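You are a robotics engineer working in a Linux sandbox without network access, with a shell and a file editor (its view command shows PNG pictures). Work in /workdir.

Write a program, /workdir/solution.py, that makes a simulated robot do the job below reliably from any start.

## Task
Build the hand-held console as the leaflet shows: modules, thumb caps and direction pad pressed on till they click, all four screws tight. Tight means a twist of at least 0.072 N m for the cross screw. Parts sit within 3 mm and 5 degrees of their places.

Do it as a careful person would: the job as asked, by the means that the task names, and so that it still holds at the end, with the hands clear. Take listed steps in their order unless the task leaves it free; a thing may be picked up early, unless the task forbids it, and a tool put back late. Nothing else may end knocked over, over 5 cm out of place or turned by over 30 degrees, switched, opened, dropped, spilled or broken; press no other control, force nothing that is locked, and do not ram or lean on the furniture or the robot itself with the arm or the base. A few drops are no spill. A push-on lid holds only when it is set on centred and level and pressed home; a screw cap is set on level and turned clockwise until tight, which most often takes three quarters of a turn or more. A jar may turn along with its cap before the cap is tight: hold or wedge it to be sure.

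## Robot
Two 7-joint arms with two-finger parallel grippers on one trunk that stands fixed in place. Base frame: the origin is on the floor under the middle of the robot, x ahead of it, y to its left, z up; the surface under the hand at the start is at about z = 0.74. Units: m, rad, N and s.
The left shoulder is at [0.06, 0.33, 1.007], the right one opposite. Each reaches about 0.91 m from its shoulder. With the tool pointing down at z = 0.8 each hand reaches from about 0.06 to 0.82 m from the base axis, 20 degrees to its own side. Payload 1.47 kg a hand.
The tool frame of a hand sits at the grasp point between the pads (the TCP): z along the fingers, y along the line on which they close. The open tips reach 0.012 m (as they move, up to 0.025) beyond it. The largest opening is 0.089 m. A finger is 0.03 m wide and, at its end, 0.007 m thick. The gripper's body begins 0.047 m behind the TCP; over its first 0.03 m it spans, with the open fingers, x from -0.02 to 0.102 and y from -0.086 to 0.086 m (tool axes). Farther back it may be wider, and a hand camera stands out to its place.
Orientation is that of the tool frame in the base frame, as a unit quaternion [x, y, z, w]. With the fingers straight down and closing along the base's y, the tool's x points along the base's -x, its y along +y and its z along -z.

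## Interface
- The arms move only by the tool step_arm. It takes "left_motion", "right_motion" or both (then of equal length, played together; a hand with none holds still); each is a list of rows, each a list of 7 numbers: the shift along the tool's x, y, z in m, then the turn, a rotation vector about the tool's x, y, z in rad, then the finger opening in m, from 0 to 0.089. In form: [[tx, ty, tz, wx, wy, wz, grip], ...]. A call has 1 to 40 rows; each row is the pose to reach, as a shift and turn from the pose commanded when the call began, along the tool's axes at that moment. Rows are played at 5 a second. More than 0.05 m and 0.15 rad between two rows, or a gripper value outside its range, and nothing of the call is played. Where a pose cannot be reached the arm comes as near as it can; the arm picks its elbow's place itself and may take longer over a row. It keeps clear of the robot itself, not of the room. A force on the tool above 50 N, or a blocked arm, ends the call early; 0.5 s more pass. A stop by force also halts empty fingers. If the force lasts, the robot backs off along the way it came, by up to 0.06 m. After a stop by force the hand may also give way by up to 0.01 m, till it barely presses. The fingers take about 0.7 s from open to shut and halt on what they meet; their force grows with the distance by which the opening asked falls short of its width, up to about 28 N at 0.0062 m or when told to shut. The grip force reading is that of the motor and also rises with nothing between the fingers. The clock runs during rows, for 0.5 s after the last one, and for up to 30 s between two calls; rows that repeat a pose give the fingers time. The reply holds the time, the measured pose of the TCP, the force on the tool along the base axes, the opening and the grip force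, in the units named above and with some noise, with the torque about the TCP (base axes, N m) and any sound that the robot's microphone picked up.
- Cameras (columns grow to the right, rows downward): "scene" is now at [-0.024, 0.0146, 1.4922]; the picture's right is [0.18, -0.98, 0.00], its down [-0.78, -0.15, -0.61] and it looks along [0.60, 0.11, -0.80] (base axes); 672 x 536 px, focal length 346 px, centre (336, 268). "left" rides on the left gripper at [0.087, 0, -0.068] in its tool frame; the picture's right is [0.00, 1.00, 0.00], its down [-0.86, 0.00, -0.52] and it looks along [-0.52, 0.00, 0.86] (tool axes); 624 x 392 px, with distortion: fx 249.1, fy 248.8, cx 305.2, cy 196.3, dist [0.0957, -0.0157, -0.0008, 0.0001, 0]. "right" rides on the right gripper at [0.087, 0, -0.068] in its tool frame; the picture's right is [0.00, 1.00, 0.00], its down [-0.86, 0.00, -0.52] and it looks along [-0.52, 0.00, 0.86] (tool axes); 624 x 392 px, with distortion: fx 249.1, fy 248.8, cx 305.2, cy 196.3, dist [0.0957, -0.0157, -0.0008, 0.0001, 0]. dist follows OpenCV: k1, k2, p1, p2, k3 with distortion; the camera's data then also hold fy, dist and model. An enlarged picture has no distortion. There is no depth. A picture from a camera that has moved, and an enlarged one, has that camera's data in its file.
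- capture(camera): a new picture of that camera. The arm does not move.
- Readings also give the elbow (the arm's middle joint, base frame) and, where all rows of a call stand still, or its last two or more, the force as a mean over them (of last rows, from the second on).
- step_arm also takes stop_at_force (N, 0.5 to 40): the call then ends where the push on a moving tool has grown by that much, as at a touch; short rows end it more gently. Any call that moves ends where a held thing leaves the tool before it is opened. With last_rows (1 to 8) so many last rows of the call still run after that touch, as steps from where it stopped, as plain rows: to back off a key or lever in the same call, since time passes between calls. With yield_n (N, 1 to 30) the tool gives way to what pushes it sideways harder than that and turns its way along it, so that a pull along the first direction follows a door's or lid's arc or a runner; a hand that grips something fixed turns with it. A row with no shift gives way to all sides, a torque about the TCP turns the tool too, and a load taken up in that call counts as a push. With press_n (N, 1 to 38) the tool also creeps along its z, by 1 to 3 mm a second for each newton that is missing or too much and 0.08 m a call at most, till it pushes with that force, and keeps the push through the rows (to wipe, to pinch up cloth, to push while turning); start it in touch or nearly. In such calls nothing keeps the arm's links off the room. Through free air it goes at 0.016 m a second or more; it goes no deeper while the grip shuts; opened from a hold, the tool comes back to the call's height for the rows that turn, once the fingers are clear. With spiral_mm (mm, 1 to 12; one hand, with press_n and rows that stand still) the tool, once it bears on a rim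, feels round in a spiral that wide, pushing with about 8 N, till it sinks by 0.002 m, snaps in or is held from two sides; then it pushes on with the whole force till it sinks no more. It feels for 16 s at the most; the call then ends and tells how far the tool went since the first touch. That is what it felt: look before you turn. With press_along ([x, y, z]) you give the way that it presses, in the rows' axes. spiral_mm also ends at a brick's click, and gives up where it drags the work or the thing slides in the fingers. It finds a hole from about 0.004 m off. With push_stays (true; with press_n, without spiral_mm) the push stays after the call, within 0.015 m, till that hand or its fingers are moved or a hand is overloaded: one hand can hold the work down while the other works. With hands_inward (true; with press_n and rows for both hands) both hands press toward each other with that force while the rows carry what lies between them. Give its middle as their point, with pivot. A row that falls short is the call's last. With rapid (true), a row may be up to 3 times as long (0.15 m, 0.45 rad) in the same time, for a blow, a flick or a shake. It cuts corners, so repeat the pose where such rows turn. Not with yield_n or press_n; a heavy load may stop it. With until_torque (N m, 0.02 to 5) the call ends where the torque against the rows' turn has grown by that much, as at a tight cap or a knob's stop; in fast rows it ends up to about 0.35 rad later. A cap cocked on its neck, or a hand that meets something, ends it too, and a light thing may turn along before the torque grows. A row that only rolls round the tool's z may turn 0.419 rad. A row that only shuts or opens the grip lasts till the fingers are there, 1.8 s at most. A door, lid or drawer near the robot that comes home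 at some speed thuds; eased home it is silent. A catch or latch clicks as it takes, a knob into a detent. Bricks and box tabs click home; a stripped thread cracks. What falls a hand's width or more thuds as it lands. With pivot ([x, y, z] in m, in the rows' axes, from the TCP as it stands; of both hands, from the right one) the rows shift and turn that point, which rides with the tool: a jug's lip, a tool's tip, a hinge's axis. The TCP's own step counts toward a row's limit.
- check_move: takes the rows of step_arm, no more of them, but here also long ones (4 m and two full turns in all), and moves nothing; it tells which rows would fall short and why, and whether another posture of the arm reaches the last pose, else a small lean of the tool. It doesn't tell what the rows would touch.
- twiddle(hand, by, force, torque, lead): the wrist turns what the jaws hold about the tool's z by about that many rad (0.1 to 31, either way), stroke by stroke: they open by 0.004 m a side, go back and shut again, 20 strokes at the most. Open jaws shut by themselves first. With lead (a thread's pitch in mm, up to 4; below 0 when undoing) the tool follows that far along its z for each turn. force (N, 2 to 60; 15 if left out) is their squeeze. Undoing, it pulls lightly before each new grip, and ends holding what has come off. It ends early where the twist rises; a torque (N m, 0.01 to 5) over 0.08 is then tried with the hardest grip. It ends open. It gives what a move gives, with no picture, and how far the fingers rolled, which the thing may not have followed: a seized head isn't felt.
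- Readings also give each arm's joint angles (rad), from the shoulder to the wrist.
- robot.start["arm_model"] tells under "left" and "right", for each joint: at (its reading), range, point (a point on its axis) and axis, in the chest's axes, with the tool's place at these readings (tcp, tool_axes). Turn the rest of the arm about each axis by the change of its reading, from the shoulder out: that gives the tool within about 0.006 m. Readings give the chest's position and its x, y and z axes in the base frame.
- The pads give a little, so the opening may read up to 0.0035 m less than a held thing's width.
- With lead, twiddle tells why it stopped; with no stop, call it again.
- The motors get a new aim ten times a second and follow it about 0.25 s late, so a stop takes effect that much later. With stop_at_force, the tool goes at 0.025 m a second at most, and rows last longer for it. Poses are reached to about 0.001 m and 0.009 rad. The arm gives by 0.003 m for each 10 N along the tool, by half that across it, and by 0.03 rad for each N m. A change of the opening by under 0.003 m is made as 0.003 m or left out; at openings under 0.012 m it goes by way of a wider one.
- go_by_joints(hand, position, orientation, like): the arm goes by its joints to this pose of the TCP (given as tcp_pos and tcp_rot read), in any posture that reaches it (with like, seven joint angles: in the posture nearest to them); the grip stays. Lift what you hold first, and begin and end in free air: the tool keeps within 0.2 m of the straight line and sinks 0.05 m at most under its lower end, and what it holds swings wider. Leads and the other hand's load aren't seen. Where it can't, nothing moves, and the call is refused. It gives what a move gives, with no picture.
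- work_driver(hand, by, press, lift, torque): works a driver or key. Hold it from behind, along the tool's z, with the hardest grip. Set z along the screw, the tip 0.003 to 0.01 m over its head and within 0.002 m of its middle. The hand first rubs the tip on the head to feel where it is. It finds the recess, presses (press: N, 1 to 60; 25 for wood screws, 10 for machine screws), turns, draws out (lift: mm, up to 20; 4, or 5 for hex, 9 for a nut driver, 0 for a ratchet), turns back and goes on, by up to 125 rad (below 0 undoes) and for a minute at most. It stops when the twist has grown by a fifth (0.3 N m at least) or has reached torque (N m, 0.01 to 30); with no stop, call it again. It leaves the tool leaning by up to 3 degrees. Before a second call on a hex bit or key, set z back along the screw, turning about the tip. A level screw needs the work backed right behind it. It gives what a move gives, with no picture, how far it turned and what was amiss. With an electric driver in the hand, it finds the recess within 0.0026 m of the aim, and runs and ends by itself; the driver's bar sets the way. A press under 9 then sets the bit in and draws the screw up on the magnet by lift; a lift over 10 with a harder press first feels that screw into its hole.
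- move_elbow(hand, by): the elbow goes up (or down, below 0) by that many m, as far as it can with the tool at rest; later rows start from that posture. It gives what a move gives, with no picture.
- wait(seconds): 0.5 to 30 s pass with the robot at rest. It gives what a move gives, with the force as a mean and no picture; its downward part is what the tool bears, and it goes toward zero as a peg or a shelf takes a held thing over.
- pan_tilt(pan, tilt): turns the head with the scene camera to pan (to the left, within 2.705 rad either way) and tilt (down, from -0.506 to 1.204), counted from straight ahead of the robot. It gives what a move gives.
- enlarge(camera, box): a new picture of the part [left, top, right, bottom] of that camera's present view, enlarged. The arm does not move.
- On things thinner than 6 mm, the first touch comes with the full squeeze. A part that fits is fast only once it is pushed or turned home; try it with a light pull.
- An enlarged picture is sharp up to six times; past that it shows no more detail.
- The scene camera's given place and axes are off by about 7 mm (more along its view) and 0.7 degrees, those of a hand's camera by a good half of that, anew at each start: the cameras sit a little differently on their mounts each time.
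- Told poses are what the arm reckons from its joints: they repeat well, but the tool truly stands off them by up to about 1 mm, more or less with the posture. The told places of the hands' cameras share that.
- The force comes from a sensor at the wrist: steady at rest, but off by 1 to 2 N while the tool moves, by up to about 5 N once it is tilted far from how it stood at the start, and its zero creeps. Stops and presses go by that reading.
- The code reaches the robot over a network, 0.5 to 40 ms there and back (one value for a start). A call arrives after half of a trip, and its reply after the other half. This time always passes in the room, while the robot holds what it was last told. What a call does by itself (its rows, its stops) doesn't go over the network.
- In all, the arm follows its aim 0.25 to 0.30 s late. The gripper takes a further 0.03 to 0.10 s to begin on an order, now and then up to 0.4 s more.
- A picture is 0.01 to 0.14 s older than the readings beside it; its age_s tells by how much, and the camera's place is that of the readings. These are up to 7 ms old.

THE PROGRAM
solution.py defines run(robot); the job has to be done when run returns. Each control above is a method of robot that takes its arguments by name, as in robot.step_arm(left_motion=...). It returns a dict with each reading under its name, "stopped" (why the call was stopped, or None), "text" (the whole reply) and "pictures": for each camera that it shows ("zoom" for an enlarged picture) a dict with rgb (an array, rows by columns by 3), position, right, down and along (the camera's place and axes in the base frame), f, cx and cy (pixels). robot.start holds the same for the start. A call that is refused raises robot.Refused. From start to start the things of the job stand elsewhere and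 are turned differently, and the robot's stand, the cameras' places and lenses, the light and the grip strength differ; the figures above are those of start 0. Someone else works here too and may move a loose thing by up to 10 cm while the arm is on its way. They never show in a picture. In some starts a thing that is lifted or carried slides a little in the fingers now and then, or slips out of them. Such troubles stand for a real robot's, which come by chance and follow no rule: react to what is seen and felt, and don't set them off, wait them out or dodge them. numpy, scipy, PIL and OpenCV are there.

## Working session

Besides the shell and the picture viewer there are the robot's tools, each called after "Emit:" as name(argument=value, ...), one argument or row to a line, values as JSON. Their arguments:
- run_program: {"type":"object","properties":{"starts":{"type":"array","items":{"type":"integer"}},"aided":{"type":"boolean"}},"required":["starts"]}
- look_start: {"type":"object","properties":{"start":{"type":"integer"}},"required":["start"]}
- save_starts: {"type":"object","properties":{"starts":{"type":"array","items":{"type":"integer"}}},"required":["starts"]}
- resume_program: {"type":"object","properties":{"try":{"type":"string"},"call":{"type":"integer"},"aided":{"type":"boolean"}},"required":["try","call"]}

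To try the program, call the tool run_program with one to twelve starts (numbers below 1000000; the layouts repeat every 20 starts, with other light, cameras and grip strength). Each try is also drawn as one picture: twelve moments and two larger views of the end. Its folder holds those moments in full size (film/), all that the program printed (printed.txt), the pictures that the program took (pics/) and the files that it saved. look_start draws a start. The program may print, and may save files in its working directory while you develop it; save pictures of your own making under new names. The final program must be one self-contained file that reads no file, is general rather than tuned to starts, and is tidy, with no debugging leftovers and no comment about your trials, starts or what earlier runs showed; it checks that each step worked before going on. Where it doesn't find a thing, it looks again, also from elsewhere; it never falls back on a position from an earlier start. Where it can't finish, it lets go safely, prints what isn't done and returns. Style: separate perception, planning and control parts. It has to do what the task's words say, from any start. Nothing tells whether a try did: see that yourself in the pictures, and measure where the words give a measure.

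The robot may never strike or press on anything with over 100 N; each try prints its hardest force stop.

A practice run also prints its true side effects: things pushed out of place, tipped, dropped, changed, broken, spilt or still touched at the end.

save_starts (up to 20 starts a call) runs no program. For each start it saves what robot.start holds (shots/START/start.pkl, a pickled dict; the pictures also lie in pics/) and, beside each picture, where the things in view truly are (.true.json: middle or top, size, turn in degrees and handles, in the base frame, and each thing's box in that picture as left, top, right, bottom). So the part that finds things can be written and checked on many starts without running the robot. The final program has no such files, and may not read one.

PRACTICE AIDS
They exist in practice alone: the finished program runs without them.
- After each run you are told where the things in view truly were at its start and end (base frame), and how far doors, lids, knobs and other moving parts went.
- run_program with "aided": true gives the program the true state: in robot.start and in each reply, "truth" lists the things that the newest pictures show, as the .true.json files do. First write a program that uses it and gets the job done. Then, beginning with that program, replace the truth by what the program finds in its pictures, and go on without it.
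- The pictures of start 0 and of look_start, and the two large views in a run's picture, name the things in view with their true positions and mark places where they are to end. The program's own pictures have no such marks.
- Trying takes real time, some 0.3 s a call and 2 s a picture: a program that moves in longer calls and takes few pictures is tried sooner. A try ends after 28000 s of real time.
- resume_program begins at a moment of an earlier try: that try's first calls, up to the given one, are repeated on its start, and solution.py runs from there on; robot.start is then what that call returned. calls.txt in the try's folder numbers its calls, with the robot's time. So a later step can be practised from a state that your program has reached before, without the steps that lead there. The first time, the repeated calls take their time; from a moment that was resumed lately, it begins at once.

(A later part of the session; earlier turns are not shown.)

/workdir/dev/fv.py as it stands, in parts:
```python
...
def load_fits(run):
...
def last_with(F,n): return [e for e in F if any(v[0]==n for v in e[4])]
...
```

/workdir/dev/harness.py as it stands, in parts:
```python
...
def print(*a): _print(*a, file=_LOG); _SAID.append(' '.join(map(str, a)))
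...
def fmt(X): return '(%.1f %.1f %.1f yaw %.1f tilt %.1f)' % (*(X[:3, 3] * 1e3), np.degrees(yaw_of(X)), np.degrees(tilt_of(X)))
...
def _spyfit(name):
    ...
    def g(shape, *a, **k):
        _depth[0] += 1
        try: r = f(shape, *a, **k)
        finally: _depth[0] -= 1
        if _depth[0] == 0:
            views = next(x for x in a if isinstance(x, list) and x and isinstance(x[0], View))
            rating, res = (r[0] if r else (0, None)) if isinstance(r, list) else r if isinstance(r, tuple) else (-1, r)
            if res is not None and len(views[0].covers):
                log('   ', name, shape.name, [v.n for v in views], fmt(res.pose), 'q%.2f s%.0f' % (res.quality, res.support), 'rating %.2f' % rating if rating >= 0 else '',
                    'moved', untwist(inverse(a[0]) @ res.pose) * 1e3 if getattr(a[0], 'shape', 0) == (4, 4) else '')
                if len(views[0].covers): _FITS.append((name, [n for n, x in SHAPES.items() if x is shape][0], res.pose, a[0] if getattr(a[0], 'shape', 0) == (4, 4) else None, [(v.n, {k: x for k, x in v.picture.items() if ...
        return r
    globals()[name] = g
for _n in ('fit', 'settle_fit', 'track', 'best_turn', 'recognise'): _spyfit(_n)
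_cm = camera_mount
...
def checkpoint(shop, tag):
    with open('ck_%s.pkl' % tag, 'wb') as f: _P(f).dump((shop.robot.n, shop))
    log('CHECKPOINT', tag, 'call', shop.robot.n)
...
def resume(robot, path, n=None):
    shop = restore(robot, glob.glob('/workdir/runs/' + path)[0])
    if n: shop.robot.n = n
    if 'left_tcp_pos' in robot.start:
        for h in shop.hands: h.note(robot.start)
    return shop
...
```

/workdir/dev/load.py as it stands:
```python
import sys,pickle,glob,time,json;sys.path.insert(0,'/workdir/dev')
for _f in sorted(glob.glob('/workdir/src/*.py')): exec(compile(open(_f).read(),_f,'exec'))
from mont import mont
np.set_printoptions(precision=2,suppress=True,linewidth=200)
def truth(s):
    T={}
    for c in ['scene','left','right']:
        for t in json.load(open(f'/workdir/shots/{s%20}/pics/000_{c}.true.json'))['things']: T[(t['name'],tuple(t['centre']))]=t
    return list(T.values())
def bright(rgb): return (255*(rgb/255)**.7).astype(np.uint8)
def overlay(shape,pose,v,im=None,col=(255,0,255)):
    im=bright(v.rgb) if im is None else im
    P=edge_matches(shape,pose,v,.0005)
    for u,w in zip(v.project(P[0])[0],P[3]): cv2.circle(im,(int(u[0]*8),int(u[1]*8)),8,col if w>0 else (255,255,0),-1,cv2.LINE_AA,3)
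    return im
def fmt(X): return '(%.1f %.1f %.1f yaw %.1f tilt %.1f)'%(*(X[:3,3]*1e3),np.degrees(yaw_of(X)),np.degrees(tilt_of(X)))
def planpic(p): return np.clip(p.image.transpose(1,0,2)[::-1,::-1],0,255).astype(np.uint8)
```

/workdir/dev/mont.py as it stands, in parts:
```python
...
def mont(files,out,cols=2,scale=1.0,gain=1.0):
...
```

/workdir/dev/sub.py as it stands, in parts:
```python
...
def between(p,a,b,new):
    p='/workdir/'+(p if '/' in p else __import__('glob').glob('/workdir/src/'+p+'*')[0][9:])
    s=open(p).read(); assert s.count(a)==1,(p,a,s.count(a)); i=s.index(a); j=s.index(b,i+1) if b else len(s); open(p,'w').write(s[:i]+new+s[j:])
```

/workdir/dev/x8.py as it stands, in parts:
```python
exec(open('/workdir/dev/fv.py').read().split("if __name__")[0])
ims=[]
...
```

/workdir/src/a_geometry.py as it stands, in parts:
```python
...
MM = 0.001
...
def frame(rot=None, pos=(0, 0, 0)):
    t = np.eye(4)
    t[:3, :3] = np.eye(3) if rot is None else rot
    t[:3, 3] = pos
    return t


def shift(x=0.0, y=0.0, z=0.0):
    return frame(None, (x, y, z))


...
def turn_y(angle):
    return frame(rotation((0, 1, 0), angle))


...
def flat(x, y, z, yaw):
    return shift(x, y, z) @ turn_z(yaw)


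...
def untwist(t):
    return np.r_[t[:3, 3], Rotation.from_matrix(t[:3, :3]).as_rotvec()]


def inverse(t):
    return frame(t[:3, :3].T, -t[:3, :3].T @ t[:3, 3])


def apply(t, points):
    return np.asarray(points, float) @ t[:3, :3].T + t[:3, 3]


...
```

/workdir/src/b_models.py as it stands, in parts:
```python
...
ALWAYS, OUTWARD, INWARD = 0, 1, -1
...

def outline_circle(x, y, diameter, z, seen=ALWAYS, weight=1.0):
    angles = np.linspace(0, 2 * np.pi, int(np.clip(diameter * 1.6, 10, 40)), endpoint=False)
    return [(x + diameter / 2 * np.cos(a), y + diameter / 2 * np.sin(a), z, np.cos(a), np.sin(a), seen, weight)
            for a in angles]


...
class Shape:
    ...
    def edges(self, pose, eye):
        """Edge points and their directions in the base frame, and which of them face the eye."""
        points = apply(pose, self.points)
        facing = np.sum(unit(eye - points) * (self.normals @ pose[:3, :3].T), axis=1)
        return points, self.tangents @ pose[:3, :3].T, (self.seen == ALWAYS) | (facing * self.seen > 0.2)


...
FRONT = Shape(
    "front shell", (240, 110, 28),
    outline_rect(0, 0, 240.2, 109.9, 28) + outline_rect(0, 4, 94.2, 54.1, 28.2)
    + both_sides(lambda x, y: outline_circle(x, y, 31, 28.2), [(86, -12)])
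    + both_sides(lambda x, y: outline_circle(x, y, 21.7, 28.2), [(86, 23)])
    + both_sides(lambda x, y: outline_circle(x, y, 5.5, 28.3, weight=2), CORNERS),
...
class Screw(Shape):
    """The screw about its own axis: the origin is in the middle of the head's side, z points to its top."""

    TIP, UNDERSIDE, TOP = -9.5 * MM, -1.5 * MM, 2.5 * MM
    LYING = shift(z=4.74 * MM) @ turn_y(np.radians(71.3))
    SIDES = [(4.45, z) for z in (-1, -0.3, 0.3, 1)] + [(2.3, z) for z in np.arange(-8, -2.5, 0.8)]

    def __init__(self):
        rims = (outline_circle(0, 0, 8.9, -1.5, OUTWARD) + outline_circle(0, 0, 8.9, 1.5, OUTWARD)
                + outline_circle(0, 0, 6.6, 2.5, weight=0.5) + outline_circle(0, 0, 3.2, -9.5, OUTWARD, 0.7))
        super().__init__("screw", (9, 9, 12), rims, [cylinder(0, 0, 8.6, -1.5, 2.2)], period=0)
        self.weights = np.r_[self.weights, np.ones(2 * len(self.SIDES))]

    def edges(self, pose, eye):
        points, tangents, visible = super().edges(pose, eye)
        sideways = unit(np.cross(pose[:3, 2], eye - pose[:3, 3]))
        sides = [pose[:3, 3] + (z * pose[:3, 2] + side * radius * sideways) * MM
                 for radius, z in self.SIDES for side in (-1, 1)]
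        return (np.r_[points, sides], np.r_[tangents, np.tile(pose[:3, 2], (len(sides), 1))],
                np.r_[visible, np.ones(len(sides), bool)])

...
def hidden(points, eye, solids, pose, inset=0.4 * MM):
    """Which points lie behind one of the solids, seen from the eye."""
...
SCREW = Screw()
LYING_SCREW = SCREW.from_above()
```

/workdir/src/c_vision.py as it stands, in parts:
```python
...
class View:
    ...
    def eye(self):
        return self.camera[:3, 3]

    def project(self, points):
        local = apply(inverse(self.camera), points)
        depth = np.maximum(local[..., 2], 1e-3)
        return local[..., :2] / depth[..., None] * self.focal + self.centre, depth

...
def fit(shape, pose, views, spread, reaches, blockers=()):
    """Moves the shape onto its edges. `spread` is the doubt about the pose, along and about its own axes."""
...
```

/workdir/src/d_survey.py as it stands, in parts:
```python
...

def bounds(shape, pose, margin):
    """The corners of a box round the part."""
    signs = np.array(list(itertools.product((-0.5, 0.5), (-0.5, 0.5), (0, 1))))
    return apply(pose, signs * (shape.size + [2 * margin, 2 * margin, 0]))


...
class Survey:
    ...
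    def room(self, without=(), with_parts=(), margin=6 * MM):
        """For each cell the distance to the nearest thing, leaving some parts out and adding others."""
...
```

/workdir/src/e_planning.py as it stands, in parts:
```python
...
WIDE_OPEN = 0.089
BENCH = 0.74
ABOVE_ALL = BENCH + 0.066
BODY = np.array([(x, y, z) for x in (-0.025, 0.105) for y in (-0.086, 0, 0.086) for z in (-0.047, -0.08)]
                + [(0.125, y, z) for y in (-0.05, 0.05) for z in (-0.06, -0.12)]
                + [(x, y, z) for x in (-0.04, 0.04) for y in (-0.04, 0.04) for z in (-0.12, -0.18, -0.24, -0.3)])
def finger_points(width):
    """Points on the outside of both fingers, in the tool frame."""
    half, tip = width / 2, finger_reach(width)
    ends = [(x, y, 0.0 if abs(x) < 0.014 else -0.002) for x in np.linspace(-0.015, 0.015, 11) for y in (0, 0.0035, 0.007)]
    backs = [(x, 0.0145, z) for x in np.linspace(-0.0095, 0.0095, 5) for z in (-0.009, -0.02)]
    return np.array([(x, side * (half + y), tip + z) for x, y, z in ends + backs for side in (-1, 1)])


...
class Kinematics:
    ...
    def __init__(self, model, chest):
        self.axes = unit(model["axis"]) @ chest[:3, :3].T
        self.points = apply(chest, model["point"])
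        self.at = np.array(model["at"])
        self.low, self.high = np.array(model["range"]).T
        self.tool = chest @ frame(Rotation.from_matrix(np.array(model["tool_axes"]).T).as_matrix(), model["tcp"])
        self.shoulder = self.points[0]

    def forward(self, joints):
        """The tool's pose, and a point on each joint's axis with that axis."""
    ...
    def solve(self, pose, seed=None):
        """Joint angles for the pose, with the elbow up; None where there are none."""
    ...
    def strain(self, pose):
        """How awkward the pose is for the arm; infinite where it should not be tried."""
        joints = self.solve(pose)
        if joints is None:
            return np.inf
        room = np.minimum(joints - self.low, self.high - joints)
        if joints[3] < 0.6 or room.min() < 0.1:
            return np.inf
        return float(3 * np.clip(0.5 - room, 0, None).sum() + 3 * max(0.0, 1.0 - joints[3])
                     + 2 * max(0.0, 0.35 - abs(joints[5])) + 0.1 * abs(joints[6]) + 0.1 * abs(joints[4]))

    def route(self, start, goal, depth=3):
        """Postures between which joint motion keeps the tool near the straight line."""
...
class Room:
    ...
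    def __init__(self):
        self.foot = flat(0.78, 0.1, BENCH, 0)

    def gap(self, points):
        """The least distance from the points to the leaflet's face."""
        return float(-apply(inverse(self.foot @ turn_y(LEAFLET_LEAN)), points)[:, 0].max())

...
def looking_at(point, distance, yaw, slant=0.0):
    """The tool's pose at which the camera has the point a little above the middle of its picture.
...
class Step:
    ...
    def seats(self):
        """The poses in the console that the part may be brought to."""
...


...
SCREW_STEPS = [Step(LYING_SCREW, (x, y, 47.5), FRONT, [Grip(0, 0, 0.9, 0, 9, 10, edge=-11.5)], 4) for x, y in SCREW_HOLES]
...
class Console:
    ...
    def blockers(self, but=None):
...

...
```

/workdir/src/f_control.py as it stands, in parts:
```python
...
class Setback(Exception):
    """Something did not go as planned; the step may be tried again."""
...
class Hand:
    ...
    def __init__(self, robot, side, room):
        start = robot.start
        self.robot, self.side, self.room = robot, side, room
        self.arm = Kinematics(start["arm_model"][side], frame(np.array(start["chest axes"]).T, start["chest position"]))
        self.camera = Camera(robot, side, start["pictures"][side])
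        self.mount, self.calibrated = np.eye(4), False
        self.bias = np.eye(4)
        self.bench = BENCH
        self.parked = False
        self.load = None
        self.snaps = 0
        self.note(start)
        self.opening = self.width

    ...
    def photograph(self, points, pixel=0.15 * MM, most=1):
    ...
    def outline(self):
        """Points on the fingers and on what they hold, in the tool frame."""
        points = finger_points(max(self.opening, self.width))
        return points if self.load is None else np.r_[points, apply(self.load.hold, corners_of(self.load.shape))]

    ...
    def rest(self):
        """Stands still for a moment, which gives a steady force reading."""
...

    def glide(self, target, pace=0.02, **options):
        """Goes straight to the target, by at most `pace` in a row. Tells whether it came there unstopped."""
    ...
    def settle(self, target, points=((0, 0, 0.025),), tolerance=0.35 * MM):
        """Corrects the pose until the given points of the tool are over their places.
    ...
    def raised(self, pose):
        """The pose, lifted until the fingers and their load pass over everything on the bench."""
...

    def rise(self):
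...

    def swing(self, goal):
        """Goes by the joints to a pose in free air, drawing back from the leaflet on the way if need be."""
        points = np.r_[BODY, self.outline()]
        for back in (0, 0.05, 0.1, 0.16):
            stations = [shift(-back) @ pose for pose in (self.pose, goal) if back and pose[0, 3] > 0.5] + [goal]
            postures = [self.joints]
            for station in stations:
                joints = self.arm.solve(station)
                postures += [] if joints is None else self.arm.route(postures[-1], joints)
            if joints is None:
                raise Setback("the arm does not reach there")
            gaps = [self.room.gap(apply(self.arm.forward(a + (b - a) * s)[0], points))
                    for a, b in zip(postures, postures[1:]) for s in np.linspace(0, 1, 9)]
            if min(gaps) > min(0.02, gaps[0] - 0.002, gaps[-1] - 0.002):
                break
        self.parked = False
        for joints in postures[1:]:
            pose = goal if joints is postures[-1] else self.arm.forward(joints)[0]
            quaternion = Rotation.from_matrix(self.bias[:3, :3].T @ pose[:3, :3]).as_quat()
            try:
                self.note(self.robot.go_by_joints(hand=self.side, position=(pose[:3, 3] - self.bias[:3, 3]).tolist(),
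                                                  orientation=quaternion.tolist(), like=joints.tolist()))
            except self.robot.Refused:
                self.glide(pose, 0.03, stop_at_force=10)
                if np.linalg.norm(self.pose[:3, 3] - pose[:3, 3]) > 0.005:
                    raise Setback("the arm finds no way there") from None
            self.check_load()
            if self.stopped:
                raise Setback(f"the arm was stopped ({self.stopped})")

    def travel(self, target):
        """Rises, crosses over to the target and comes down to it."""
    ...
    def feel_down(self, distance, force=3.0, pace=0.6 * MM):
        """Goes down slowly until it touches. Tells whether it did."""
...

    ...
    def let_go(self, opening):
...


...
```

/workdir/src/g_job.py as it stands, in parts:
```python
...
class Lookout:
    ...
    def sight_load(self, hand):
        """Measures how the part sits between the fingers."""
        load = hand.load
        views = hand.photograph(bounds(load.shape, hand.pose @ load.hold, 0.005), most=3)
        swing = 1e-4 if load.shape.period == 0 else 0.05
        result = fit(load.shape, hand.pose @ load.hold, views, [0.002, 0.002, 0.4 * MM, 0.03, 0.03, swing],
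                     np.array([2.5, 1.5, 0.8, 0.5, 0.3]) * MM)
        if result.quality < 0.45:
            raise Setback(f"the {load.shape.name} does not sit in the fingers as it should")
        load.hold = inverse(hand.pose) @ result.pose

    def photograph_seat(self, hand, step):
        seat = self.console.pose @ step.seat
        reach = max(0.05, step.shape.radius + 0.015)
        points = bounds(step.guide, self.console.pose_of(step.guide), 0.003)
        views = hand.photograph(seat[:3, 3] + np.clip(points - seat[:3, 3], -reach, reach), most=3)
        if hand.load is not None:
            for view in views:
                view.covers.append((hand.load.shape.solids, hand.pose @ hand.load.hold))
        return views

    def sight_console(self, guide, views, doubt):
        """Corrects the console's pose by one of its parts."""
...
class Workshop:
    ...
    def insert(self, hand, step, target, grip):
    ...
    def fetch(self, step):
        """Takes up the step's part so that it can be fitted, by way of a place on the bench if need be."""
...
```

```bash
cd /workdir; cat > /tmp/e.py <<'E'
import sys; sys.path.insert(0,'dev'); from sub import *
sub('e_','''        if joints[3] < 0.6 or room.min() < 0.1:
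''','''        if joints[3] < 0.6 or room.min() < 0.1 or self.forward(joints)[1][3:6, 2].min() < BENCH + 0.13:
''')
sub('f_','''        """Points on the fingers and on what they hold, in the tool frame."""
        points = finger_points(max(self.opening, self.width))
''','''        """Points on the gripper and on what it holds, in the tool frame."""
        points = np.r_[BODY, finger_points(max(self.opening, self.width))]
''')
between('f_','    def swing(self, goal):','        self.parked = False\n        for joints','''    def course(self, goal):
        """Postures that lead to the goal clear of the leaflet and of the things on the bench."""
        points, courses = self.outline(), []
        for back, up in ((0, 0), (0, 0.03), (0.05, 0), (0, 0.07), (0.1, 0), (0.06, 0.07), (0.16, 0.03), (0.12, 0.12)):
            stations = [shift(-back * (pose[0, 3] > 0.5), 0, up) @ pose
                        for pose in (self.pose, goal) if up or (back and pose[0, 3] > 0.5)]
            postures = [self.joints]
            for station in stations + [goal]:
                joints = self.arm.solve(station)
                postures += [] if joints is None else self.arm.route(postures[-1], joints)
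            if joints is None:
                raise Setback("the arm does not reach there")
            swept = [apply(self.arm.forward(a + (b - a) * s)[0], points)
                     for a, b in zip(postures, postures[1:]) for s in np.linspace(0, 1, 9)]
            gaps, heights = [self.room.gap(at) for at in swept], [at[:, 2].min() for at in swept]
            lack = max(min(0.02, gaps[0] - 0.002, gaps[-1] - 0.002) - min(gaps),
                       min(ABOVE_ALL, heights[0], heights[-1]) - 0.009 - min(heights))
            courses.append((lack, postures[1:]))
            if lack < 0:
                break
        return min(courses, key=lambda entry: entry[0])[1]

    def swing(self, goal):
        """Goes by the joints to a pose in free air."""
        postures = self.course(goal)
''')
sub('f_','for joints in postures[1:]:\n            pose = goal','for joints in postures:\n            pose = goal')
sub('g_','''        views = hand.photograph(bounds(load.shape, hand.pose @ load.hold, 0.005), most=3)
        swing = 1e-4 if load.shape.period == 0 else 0.05
        result = fit(load.shape, hand.pose @ load.hold, views, [0.002, 0.002, 0.4 * MM, 0.03, 0.03, swing],
                     np.array([2.5, 1.5, 0.8, 0.5, 0.3]) * MM)
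        if result.quality < 0.45:
            raise Setback(f"the {load.shape.name} does not sit in the fingers as it should")
        load.hold = inverse(hand.pose) @ result.pose
''','''        views = hand.photograph(bounds(load.shape, hand.pose @ load.hold, 0.005), most=3)
        shape, own = (SCREW, Screw.LYING) if load.shape is LYING_SCREW else (load.shape, np.eye(4))
        swing = 1e-4 if shape.period == 0 else 0.05
        result = fit(shape, hand.pose @ load.hold @ own, views, [0.002, 0.002, 0.4 * MM, 0.03, 0.03, swing],
                     np.array([2.5, 1.5, 0.8, 0.5, 0.3]) * MM)
        if result.quality < 0.45:
            raise Setback(f"the {shape.name} does not sit in the fingers as it should")
        load.hold = inverse(hand.pose) @ result.pose @ inverse(own)
''')
E
python3 /tmp/e.py; cat > dev/m6.py <<'E'
def observe(o, point, yaw=None):
    if yaw is not None:
        o.opening = WIDE_OPEN; o.travel(o.raised(looking_at(point, 0.22, yaw, 1.0)))
    o.photograph(point + np.array([(1,1,1),(-1,-1,-1)]) * 0.015, 0.05 * MM)
def main(robot):
    shop = resume(robot, '020*/ck_7.pkl'); L = shop.lookout
    step = SCREW_STEPS[2]
    L.last_seen[LYING_SCREW] = flat(0.656, -0.18, BENCH, 0)
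    way = shop.fetch(step); h = way.hand
    checkpoint(shop, 'held')
    seat = inverse(shop.console.pose) @ way.goal
    h.photograph(bounds(LYING_SCREW, h.pose @ h.load.hold, 0.01), 0.05 * MM)
    L.sight_load(h)
    target = lambda: shop.console.pose @ seat @ inverse(h.load.hold)
    h.travel(h.raised(shift(z=0.03) @ target() @ shift(0, 0, -0.03)))
    L.sight_load(h)
    views = L.photograph_seat(h, step)
    L.sight_console(step.guide, views, 0.006)
    h.travel(shift(z=0.008) @ target())
    L.sight_load(h)
    L.sight_console(step.guide, views + L.photograph_seat(h, step), 0.8 * MM)
    checkpoint(shop, 'over')
    print(h.side, fmt(h.pose), fmt(shop.console.pose @ step.seat))
E
./mk m6
```

```text
(no output)
```

Emit:
resume_program(
  try="020_start0",
  call=468,
)

```text
start 0: the program ran to its end; ended at 560 s after 32 calls; force stops 0; side effects: hand screw is still touched; picture: runs/021_start0/film.png
truly, at the start (base frame, m): beige back shell middle [0.573, 0.107, 0.76], turned -92.0 degrees; silver flat battery middle [0.385, -0.046, 0.745], turned 127.0 degrees; green main board middle [0.687, 0.122, 0.77], turned -90.0 degrees; black screen middle [0.632, 0.345, 0.757], turned -59.0 degrees; teal front shell middle [0.445, 0.411, 0.754], turned -63.0 degrees; round speaker middle [0.665, -0.201, 0.744], turned 134.0 degrees; round speaker middle [0.461, -0.31, 0.744], turned 36.0 degrees; blue processor module middle [0.424, 0.12, 0.747], turned -41.0 degrees; red amplifier module middle [0.542, -0.322, 0.747], turned -96.0 degrees; black thumb cap middle [0.591, -0.218, 0.748], turned -160.0 degrees; black thumb cap middle [0.413, -0.238, 0.748], turned -40.0 degrees; orange direction pad middle [0.518, -0.083,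 0.747], turned 12.0 degrees; cross screw middle [0.656, -0.18, 0.744], turned 110.0 degrees; cross screw middle [0.765, -0.036, 0.744], turned -73.0 degrees; cross screw middle [0.606, -0.064, 0.744], turned 72.0 degrees; screw block middle [0.654, -0.085, 0.747], turned -90.0 degrees
truly, at the end (base frame, m): beige back shell middle [0.57, 0.109, 0.76], turned -92.0 degrees; silver flat battery middle [0.578, 0.108, 0.748], turned -92.0 degrees; green main board middle [0.574, 0.109, 0.769], turned -92.0 degrees; black screen middle [0.574, 0.109, 0.774], turned -92.0 degrees; teal front shell middle [0.57, 0.109, 0.769], turned -92.0 degrees; round speaker middle [0.541, 0.167, 0.747], turned -168.0 degrees; blue processor module middle [0.574, 0.133, 0.763], turned -92.0 degrees; red amplifier module middle [0.573, 0.076, 0.763], turned -92.0 degrees; black thumb cap middle [0.591, -0.218, 0.748], turned -160.0 degrees; black thumb cap middle [0.413, -0.238, 0.748], turned -40.0 degrees; orange direction pad middle [0.518, -0.083, 0.747], turned 12.0 degrees; cross screw middle [0.522, -0.001, 0.791], turned 133.0 degrees; cross screw middle [0.765, -0.036, 0.744], turned -73.0 degrees; cross screw middle [0.606, -0.064, 0.744], turned 72.0 degrees; screw block middle [0.654, -0.085, 0.747], turned -90.0 degrees; board trestle middle [0.687, 0.122, 0.747], turned -90.0 degrees
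right (513.3 13.8 811.9 yaw -63.6 tilt 108.5) (519.9 0.1 786.8 yaw -91.5 tilt 0.0)
```

```bash
cd /workdir; cut -c1-200 runs/021_start0/log.txt
```

```text
> fetch screw [203s]
> find screw [203s]
> inspect screw (656.0 -180.0 740.0 yaw 0.0 tilt 0.0)  [203s]
  #469 t528 r1.1 go_b l [-0.28 -0.46 -0.01  2.61 -0.04  0.99 -0.47]  p [366.4 429.5 923.1] F [-0.1 -0.5 -0.3] M [0.09 0.   0.  ] w88.9 g0  
  #470 t530 r0.7 go_b l [-1.2  -0.33  0.01  2.28  0.    1.19  0.01]  p [199.3 680.4 999.8] F [ 0.3 -0.1 -0.3] M [0.02 0.06 0.  ] w88.9 g0  
  #471 t532 r1.1 go_b r [-0.29 -0.46  0.01  2.68 -0.05  0.74  0.23]  p [ 401.3 -435.1  919.2] F [ 0.3 -0.1 -0.2] M [-0.01  0.04  0.  ] w88.9 g0  
  #472 t534 r0.6 go_b r [ 0.24  0.3   0.    2.22  0.    0.26 -0.  ]  p [ 601.6 -192.9  835.6] F [ 0.2 -0.1 -0.4] M [ 0.02 -0.01  0.01] w88.9 g0  
    recognise screw [473, 474] (654.1 -181.8 739.7 yaw -111.6 tilt 0.0) q0.67 s57 rating 0.67 moved 
    best_turn screw [475] (653.9 -182.0 739.7 yaw -111.4 tilt 0.0) q0.69 s28 rating 0.69 moved [ 0.31 -0.13  0.01  0.    0.    3.76]
> to_seat way 0.56 right w9 slant 0.00 to (523.9 -5.2 785.4 yaw -62.5 tilt 71.1)
> pick screw way 0.56 right w9 slant 0.00 to (523.9 -5.2 785.4 yaw -62.5 tilt 71.1) [208s]
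  #476 t538 r1.3 go_b r [ 0.31  0.72 -0.02  1.43  0.02  0.99  2.23]  p [ 668.8 -145.7  819.1] F [ 0.3 -0.4 -0.3] M [ 0.05  0.05 -0.01] w88.9 g0  
  #477 t540 r0.5 step r 2x[ 0.  0.  0.  0.  0.  0. 19.]  p [ 668.7 -145.6  819. ] F [ 0.  -0.2 -0.4] M [0.02 0.01 0.  ] w18.7 g0  
    track screw [478] (653.8 -182.6 740.0 yaw -109.7 tilt 0.0) q0.66 s25  moved [ 0.52  0.17  0.31  0.    0.   29.36]
  #479 t541 r0.5 step r 1x[  0.04   0.08 -12.98   0.     0.     0.    19.  ]  p [ 668.8 -145.7  832. ] F [ 0.4 -0.2 -0.4] M [ 0.03  0.06 -0.01] w18.7 g0  
  #480 t542 r0.6 step r 2x[ 50.89  -0.41   0.3    6.55  -2.67 -34.    19.  ]  p [ 651.  -192.   831.6] F [-0.2 -0.1 -0.2] M [-0.01 -0.03 -0.01] w18.7 g0  
  #481 t545 r0.9 step r 5x[ 1.27  0.22 44.91 -0.2  -0.09  4.82 19.  ] {'stop_at_force': 5} p [ 649.9 -192.9  786.9] F [ 0.2 -0.3 -0.2] M [ 0.04  0.04 -0.01] w18.7 g0  
    settle_fit screw [478, 482] (653.8 -182.5 739.7 yaw -110.2 tilt 0.0) q0.62 s42  moved [-0.11 -0.07 -0.29  0.    0.   -7.39]
    settle_fit screw [482] (653.6 -182.6 739.8 yaw -105.9 tilt 0.0) q0.66 s19  moved [ 0.22 -0.1   0.04  0.    0.   75.21]
  #483 t548 r1.2 step r 14x[ 0.   -0.33 20.42  2.03 -1.38 11.6  19.  ] {'stop_at_force': 3.5} p [ 650.5 -193.1  766.7] F [ 0.2 -0.3 -0.3] M [ 0.04  0.04 -0.01] w18.7 g0  
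  #484 t550 r0.6 step r 2x[0. 0. 0. 0. 0. 0. 1.]  p [ 650.5 -193.1  766.8] F [ 0.  -0.3 -0.4] M [ 0.04  0.01 -0.01] w8.8 g28  
  #485 t551 r0.7 step r 4x[ 0.01  0.01 -6.    0.    0.    0.    1.  ]  p [ 650.1 -193.1  772.4] F [ 0.1 -0.1 -0.5] M [ 0.01  0.02 -0.01] w8.8 g28  
  #486 t553 r0.9 step r 5x[  0.08   0.12 -60.65   0.     0.     0.     1.  ]  p [ 650.5 -193.6  833. ] F [ 0.  -0.3 -0.2] M [ 0.05  0.02 -0.01] w8.8 g28  
CHECKPOINT held call 486
    fit screw [488] (654.2 -183.3 810.9 yaw -110.0 tilt 71.0) q0.46 s8  moved [-0.15 -0.09 -0.01 -6.44 -5.18 -0.02]
  #489 t554 r0.6 go_b r [ 0.44  0.68 -0.02  1.44 -0.23  1.23  2.16]  p [ 613.3 -136.5  835.4] F [ 0.3 -0.8 -1. ] M [ 0.06  0.1  -0.03] w8.8 g28  
  #490 t555 r0.6 go_b r [ 0.68  0.79 -0.05  1.3  -0.45  1.46  2.2 ]  p [576.1 -78.  838.9] F [ 0.2 -0.9 -1. ] M [-0.01  0.11 -0.01] w8.8 g28  
  #491 t556 r0.6 go_b r [ 0.87  0.92 -0.01  1.18 -0.7   1.67  2.28]  p [538.2 -19.5 842.9] F [ 1.1 -1.2 -0.9] M [-0.03  0.14 -0.08] w8.8 g28  
  #492 t558 r0.8 go_b r [ 1.08  1.05 -0.02  1.12 -0.94  1.81  2.36]  p [501.1  37.8 845.5] F [ 1.9 -0.9 -1.3] M [-0.14  0.07 -0.17] w8.8 g28  
    fit screw [493] (508.0 22.2 826.4 yaw -61.9 tilt 0.4) q0.64 s12  moved [ 0.42 -0.83  0.01 -3.05  2.46 -0.01]
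    track front shell [494, 495] (568.4 109.6 753.7 yaw -91.5 tilt 0.0) q0.98 s85  moved [-1.69 -2.97 -0.22  0.48  0.35  9.07]
  #496 t559 r0.5 step r 1x[-0.88  0.03 26.52  8.05  7.58 -2.78  1.  ]  p [512.   17.2 836.3] F [ 1.6 -0.3 -0.7] M [-0.12  0.07 -0.16] w8.8 g28  
  #497 t560 r0.8 step r 3x[-20.58   0.23   8.53   2.1    0.05   0.18   1.  ] {'stop_at_force': 5} p [513.8  14.8 813. ] F [ 1.8 -0.8 -1. ] M [-0.12  0.07 -0.15] w8.8 g28  
    fit screw [498] (520.7 -0.7 794.2 yaw -61.7 tilt 0.3) q0.76 s16  moved [-0.53  0.47 -0.01  0.14  1.89 -0.  ]
    settle_fit front shell [494, 495, 499, 500] (568.4 109.5 753.2 yaw -91.5 tilt 0.0) q0.95 s139  moved [ 0.16  0.07 -0.44 -0.63 -1.1  -0.45]
CHECKPOINT over call 500
right (513.3 13.8 811.9 yaw -63.6 tilt 108.5) (519.9 0.1 786.8 yaw -91.5 tilt 0.0)
```

```bash
cd /workdir; python3 dev/fv.py 021 482 488 493 494 498 499
```

```text
(no output)
```

View /workdir/pics/m.png

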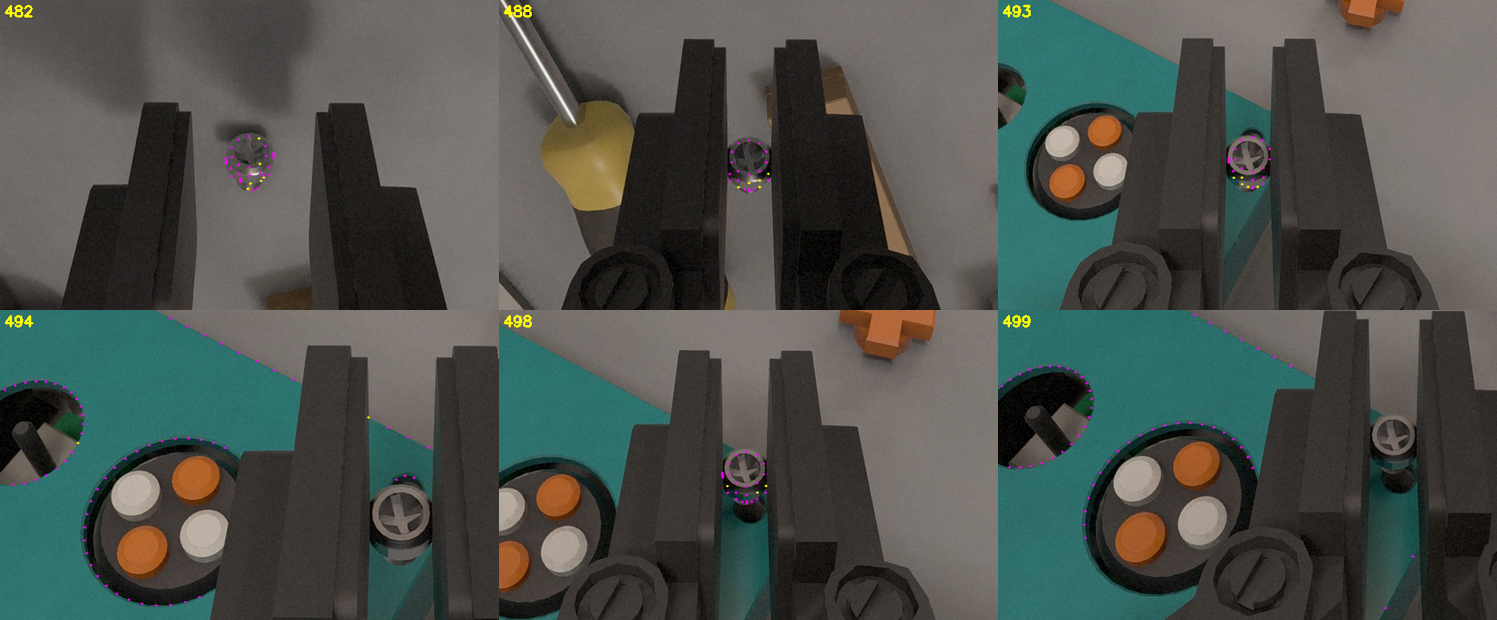

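```bash
cd /workdir; cat > dev/x9.py <<'E'
import sys; a=sys.argv[1:]; sys.argv=sys.argv[:1]
exec(open('/workdir/dev/fv.py').read())
F,views=load_fits(a[0]); ims=[]
for n in map(int,a[1:]):
    E=[e for e in last_with(F,n) if e[1].startswith('screw')][-1]; v=[v for v in views(E) if v.n==n][0]
    X=E[2]@Screw.LYING if E[1]=='screw' else E[2]
    c=v.project(X[:3,3])[0]; d=v.project(X[:3,3])[1]; r=0.011*v.focal/d; S=230/r
    M=np.array([[S,0,230-S*c[0]],[0,S,230-S*c[1]]]); im=cv2.warpAffine(bright(v.rgb),M,(460,460),flags=cv2.INTER_CUBIC)
    P,T,vis=SCREW.edges(X,v.eye); vis&=~hidden(P,v.eye,SCREW.solids,X)
    for u in v.project(P[vis])[0]: cv2.circle(im,tuple(np.round(M@[*u,1]).astype(int)),1,(255,0,255),-1)
    cv2.putText(im,'%d %.3fmm/px'%(n,22/460),(5,20),0,.6,(255,255,0),1); ims.append(im)
mont(ims,'/workdir/pics/m.png',3,1)
E
python3 dev/x9.py 021 475 478 482 488 493 498
```

```text
(no output)
```

View /workdir/pics/m.png

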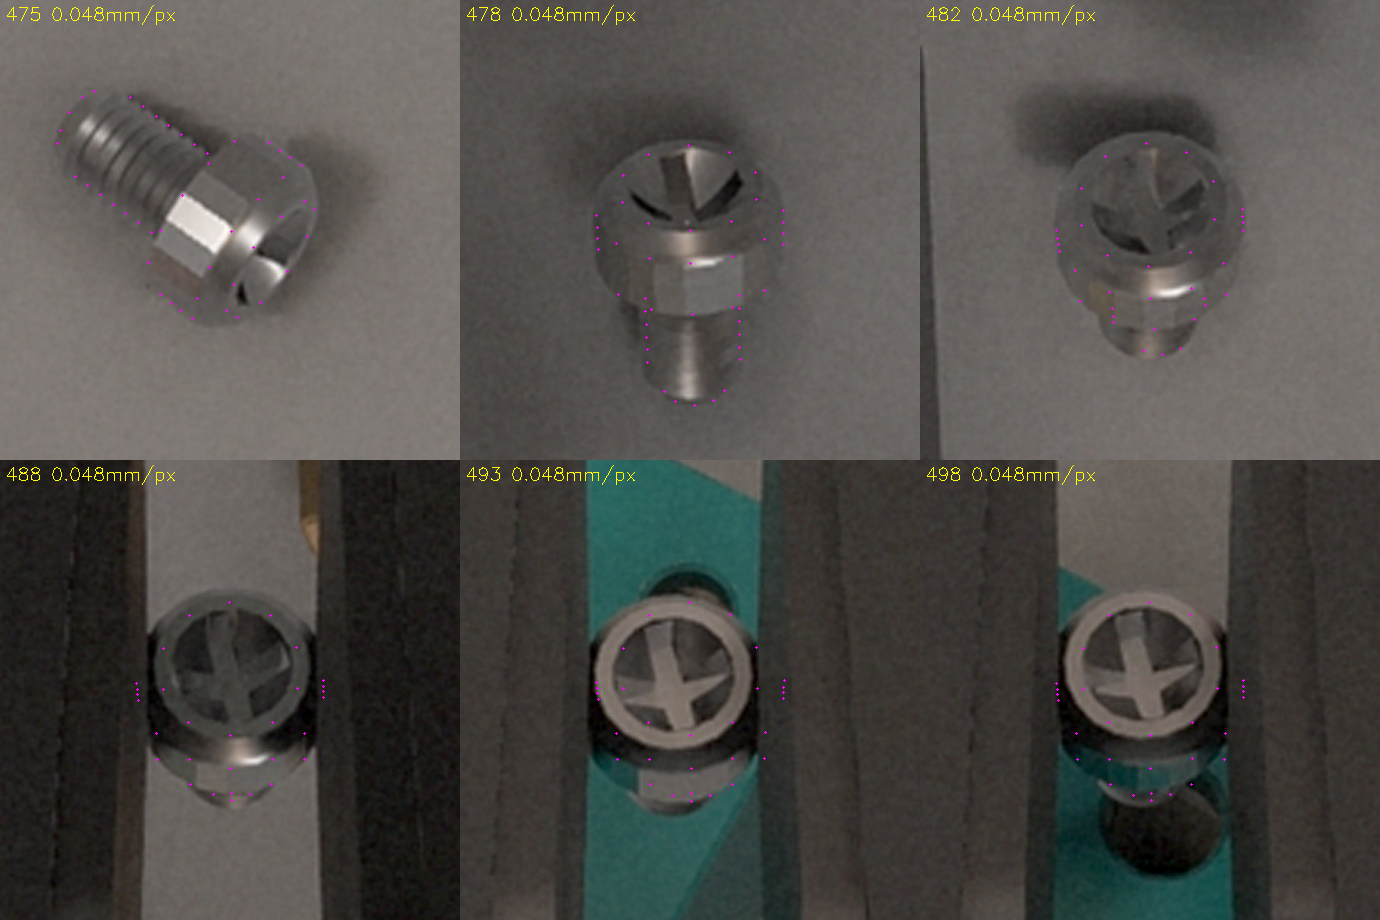

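```bash
cd /workdir; cat > /tmp/e.py <<'E'
import sys; sys.path.insert(0,'dev'); from sub import *
sub('b_','''def outline_circle(x, y, diameter, z, seen=ALWAYS, weight=1.0):
    angles = np.linspace(0, 2 * np.pi, int(np.clip(diameter * 1.6, 10, 40)), endpoint=False)''','''def outline_circle(x, y, diameter, z, seen=ALWAYS, weight=1.0, least=10):
    angles = np.linspace(0, 2 * np.pi, int(np.clip(diameter * 1.6, least, 40)), endpoint=False)''')
between('b_','        rims = (outline_circle(0, 0, 8.9, -1.5','        super().__init__("screw"','''        rims = (outline_circle(0, 0, 8.9, -1.5, OUTWARD, least=20) + outline_circle(0, 0, 8.9, 1.1, OUTWARD, least=20)
                + outline_circle(0, 0, 7.35, 2.5, weight=0.5, least=20) + outline_circle(0, 0, 5.7, 2.5, weight=0.5, least=20)
                + outline_circle(0, 0, 3.4, -9.5, OUTWARD, 0.7))
''')
sub('b_','for z in (-1, -0.3, 0.3, 1)] + [(2.3, z)','for z in (-1.2, -0.5, 0.2, 0.8)] + [(2.35, z)')
E
python3 /tmp/e.py; cat > dev/x10.py <<'E'
import sys; a=sys.argv[1:]; sys.argv=sys.argv[:1]
exec(open('/workdir/dev/fv.py').read())
F,views=load_fits(a[0])
for n in map(int,a[1:]):
    E=[e for e in last_with(F,n) if e[1].startswith('screw')][-1]; v=[v for v in views(E) if v.n==n]
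    X=E[2]@Screw.LYING if E[1]=='screw' else E[2]
    for d in [(0,0),(1,0),(0,1),(-1,-1),(.6,-.6)]:
        r=fit(SCREW,X@shift(d[0]*MM,d[1]*MM),v,[0.002,0.002,0.4*MM,0.03,0.03,1e-4],np.array([2.5,1.5,0.8,0.5,0.3])*MM)
        print(n,d,untwist(inverse(X)@r.pose)*1e3,round(r.quality,2))
E
python3 dev/x10.py 021 478 488 493 498
```

```text
478 (0, 0) [-0.07  0.12  0.11 -2.82  1.77  0.  ] 0.65
478 (1, 0) [-0.03  0.12  0.06  2.51  8.38 -0.01] 0.62
478 (0, 1) [-0.06  0.11  0.11 -5.37  0.03  0.01] 0.64
478 (-1, -1) [-0.1   0.12  0.15 -2.13  4.58 -0.01] 0.64
478 (0.6, -0.6) [-0.07  0.12  0.08  3.26  7.55 -0.01] 0.63
488 (0, 0) [ 0.15 -0.1  -0.   -2.4   2.56  0.  ] 0.7
488 (1, 0) [ 0.16 -0.11 -0.03 -2.94 -1.08  0.  ] 0.69
488 (0, 1) [ 0.12 -0.03  0.04  6.43  5.19  0.  ] 0.75
488 (-1, -1) [ 0.15 -0.11  0.   -3.09  0.22 -0.  ] 0.7
488 (0.6, -0.6) [ 0.16 -0.11 -0.01 -3.06 -1.31  0.  ] 0.74
493 (0, 0) [ -0.29   0.75  -0.   -10.11   8.99  -0.02] 0.82
493 (1, 0) [ 1.09  0.44  0.   -2.49 -4.55 -0.  ] 0.47
493 (0, 1) [-0.3   0.76  0.   -9.37  9.34 -0.02] 0.82
493 (-1, -1) [ -0.31   0.75   0.02 -10.55  10.26  -0.02] 0.84
493 (0.6, -0.6) [ 0.99  0.17 -0.02 -5.17 -2.73 -0.  ] 0.49
498 (0, 0) [  0.17   0.28   0.01 -11.22  12.79   0.04] 0.91
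498 (1, 0) [  0.18   0.28  -0.   -11.35  12.69   0.05] 0.88
498 (0, 1) [ -0.51   0.74  -0.02  -4.22 -17.41   0.02] 0.65
498 (-1, -1) [-0.61 -0.01  0.   -2.64 -3.67 -0.01] 0.51
498 (0.6, -0.6) [  0.18   0.28   0.   -11.66  12.46   0.04] 0.91
```

```bash
cd /workdir; cat > /tmp/e.py <<'E'
import sys; sys.path.insert(0,'dev'); from sub import *
sub('d_','''def bounds(shape''','''def held_fit(shape, hold, tool, views):
    """Fits a part that is held about as `hold` says; it may have slid or swung between the pads."""
    shape, own = (SCREW, Screw.LYING) if shape is LYING_SCREW else (shape, np.eye(4))
    swing = 1e-4 if shape.period == 0 else 0.05
    pads = shift(z=0.02)
    nudges = [shift(x * MM, y * MM) for x, y in ((0, 0), (1.2, 0), (-1.2, 0), (0, 0.8), (0, -0.8))]
    slides = [shift(x * MM, 0, z * MM) @ pads @ turn_y(pitch) @ inverse(pads)
              for x in (0, 3, -3, 6, -6) for z in (0, 3) for pitch in (0, 0.1, -0.1)]
    best = None
    for moves, depth, lean in ((nudges, 0.4 * MM, 0.03), (slides, 1.5 * MM, 0.06)):
        result = max((fit(shape, tool @ move @ hold @ own, views, [0.002, 0.002, depth, lean, lean, swing],
                          np.array([2.5, 1.5, 0.8, 0.5, 0.3]) * MM) for move in moves), key=lambda r: r.quality)
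        best = result if best is None or result.quality > best.quality + 0.08 else best
        if best.quality > 0.72:
            break
    best.pose = best.pose @ inverse(own)
    return best


def bounds(shape''')
between('g_','''        shape, own = (SCREW, Screw.LYING) if load''','    def photograph_seat','''        result = held_fit(load.shape, load.hold, hand.pose, views)
        if result.quality < 0.45:
            raise Setback(f"the {load.shape.name} does not sit in the fingers as it should")
        load.hold = inverse(hand.pose) @ result.pose

''')
sub('dev/harness.py',"('fit', 'settle_fit', 'track', 'best_turn', 'recognise')","('fit', 'settle_fit', 'track', 'best_turn', 'recognise', 'held_fit')")
sub('dev/harness.py',"'moved', untwist(inverse(a[0]) @ res.pose) * 1e3 if","'moved', untwist(inverse(a[1]) @ res.pose @ inverse(a[0])) * 1e3 if name == 'held_fit' else untwist(inverse(a[0]) @ res.pose) * 1e3 if")
E
python3 /tmp/e.py; cat > dev/m7.py <<'E'
def look_screw(shop, h, hole, guess, yaw, slants=(0.0, 0.6)):
    views = []
    for slant in slants:
        h.travel(h.raised(looking_at(hole[:3, 3], 0.13, yaw, slant)))
        v = h.photograph(bounds(SCREW, hole, 0.03), 0.1 * MM); views += v
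    shop.lookout.sight_console(FRONT, views, 0.004)
    return views
def main(robot):
    shop = resume(robot, '021*/ck_over.pkl'); L = shop.lookout
    step = SCREW_STEPS[2]; h = shop.hands[1]
    seat = min(step.seats(), key=lambda s: np.linalg.norm(untwist(inverse(shop.console.pose @ s) @ h.pose @ h.load.hold)[3:]))
    L.sight_load(h)
    target = lambda: shop.console.pose @ seat @ inverse(h.load.hold)
    tip = apply(h.load.hold @ Screw.LYING, [(0, 0, Screw.TIP)])
    h.settle(shift(z=0.006) @ target(), tip, 0.25 * MM)
    L.sight_load(h); L.sight_console(FRONT, L.photograph_seat(h, step), 0.6 * MM)
    def tipat(): return apply(inverse(shop.console.pose @ step.seat), apply(h.pose, tip))[0] * 1e3 + [0, 0, 47.5]
    print('tip', tipat())
    h.rest(); h.feel_down(0.007, 1.5, 0.4 * MM); h.rest()
    print('tip', tipat()); 
    h.photograph(bounds(LYING_SCREW, h.pose @ h.load.hold, 0.01), 0.05 * MM)
    checkpoint(shop, 'in')
    h.let_go(0.016)
    h.photograph(bounds(SCREW, shop.console.pose @ step.seat, 0.01), 0.05 * MM)
    h.glide(shift(z=0.02) @ h.pose, 3 * MM); h.rise()
    hole = shop.console.pose @ step.seat
    views = look_screw(shop, h, hole, None, 0.5)
    hole = shop.console.pose @ step.seat
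    fits = [fit(SCREW, hole @ shift(x * MM, y * MM, z * MM), views, [0.002, 0.002, 0.002, 0.1, 0.1, 1e-4], np.array([2.5, 1.5, 0.8, 0.5, 0.3]) * MM, shop.console.blockers()) for x, y, z in ((0,0,0),(0,0,2),(0,0,-2),(1,0,0),(0,1,0))]
    r = max(fits, key=lambda r: r.quality)
    print('screw', untwist(inverse(hole) @ r.pose) * 1e3, r.quality)
    checkpoint(shop, 'free')
E
./mk m7
```

```text
(no output)
```

Emit:
resume_program(
  try="021_start0",
  call=500,
)

```text
start 0: the program ran to its end; ended at 582 s after 23 calls; force stops 0; side effects: none; picture: runs/022_start0/film.png
truly, at the start (base frame, m): beige back shell middle [0.573, 0.107, 0.76], turned -92.0 degrees; silver flat battery middle [0.385, -0.046, 0.745], turned 127.0 degrees; green main board middle [0.687, 0.122, 0.77], turned -90.0 degrees; black screen middle [0.632, 0.345, 0.757], turned -59.0 degrees; teal front shell middle [0.445, 0.411, 0.754], turned -63.0 degrees; round speaker middle [0.665, -0.201, 0.744], turned 134.0 degrees; round speaker middle [0.461, -0.31, 0.744], turned 36.0 degrees; blue processor module middle [0.424, 0.12, 0.747], turned -41.0 degrees; red amplifier module middle [0.542, -0.322, 0.747], turned -96.0 degrees; black thumb cap middle [0.591, -0.218, 0.748], turned -160.0 degrees; black thumb cap middle [0.413, -0.238, 0.748], turned -40.0 degrees; orange direction pad middle [0.518, -0.083, 0.747], turned 12.0 degrees; cross screw middle [0.656, -0.18, 0.744], turned 110.0 degrees; cross screw middle [0.765, -0.036, 0.744], turned -73.0 degrees; cross screw middle [0.606, -0.064, 0.744], turned 72.0 degrees; screw block middle [0.654, -0.085, 0.747], turned -90.0 degrees
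truly, at the end (base frame, m): beige back shell middle [0.57, 0.109, 0.76], turned -92.0 degrees; green main board middle [0.574, 0.109, 0.769], turned -92.0 degrees; black screen middle [0.574, 0.109, 0.774], turned -92.0 degrees; teal front shell middle [0.57, 0.109, 0.769], turned -92.0 degrees; black thumb cap middle [0.591, -0.218, 0.748], turned -160.0 degrees; black thumb cap middle [0.413, -0.238, 0.748], turned -40.0 degrees; orange direction pad middle [0.518, -0.083, 0.747], turned 12.0 degrees; cross screw middle [0.743, 0.201, 0.744], turned 170.0 degrees; cross screw middle [0.521, 0.0, 0.785], turned 133.0 degrees; cross screw middle [0.606, -0.064, 0.744], turned 72.0 degrees; screw block middle [0.654, -0.085, 0.747], turned -90.0 degrees; board trestle middle [0.687, 0.122, 0.747], turned -90.0 degrees; cross screwdriver middle [0.72, -0.157, 0.755], turned -91.0 degrees; beech block middle [0.632, 0.345, 0.747], turned -59.0 degrees; leaflet middle [0.883, 0.115, 0.873], turned -90.0 degrees; processor chip middle [0.524, 0.715, 0.749], turned -90.0 degrees
tip [-0.09  0.06 43.91]
tip [ 0.05  0.12 39.03]
screw [  0.23   0.36   0.94  52.24 -60.42  -0.04] 0.8010856323951
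```

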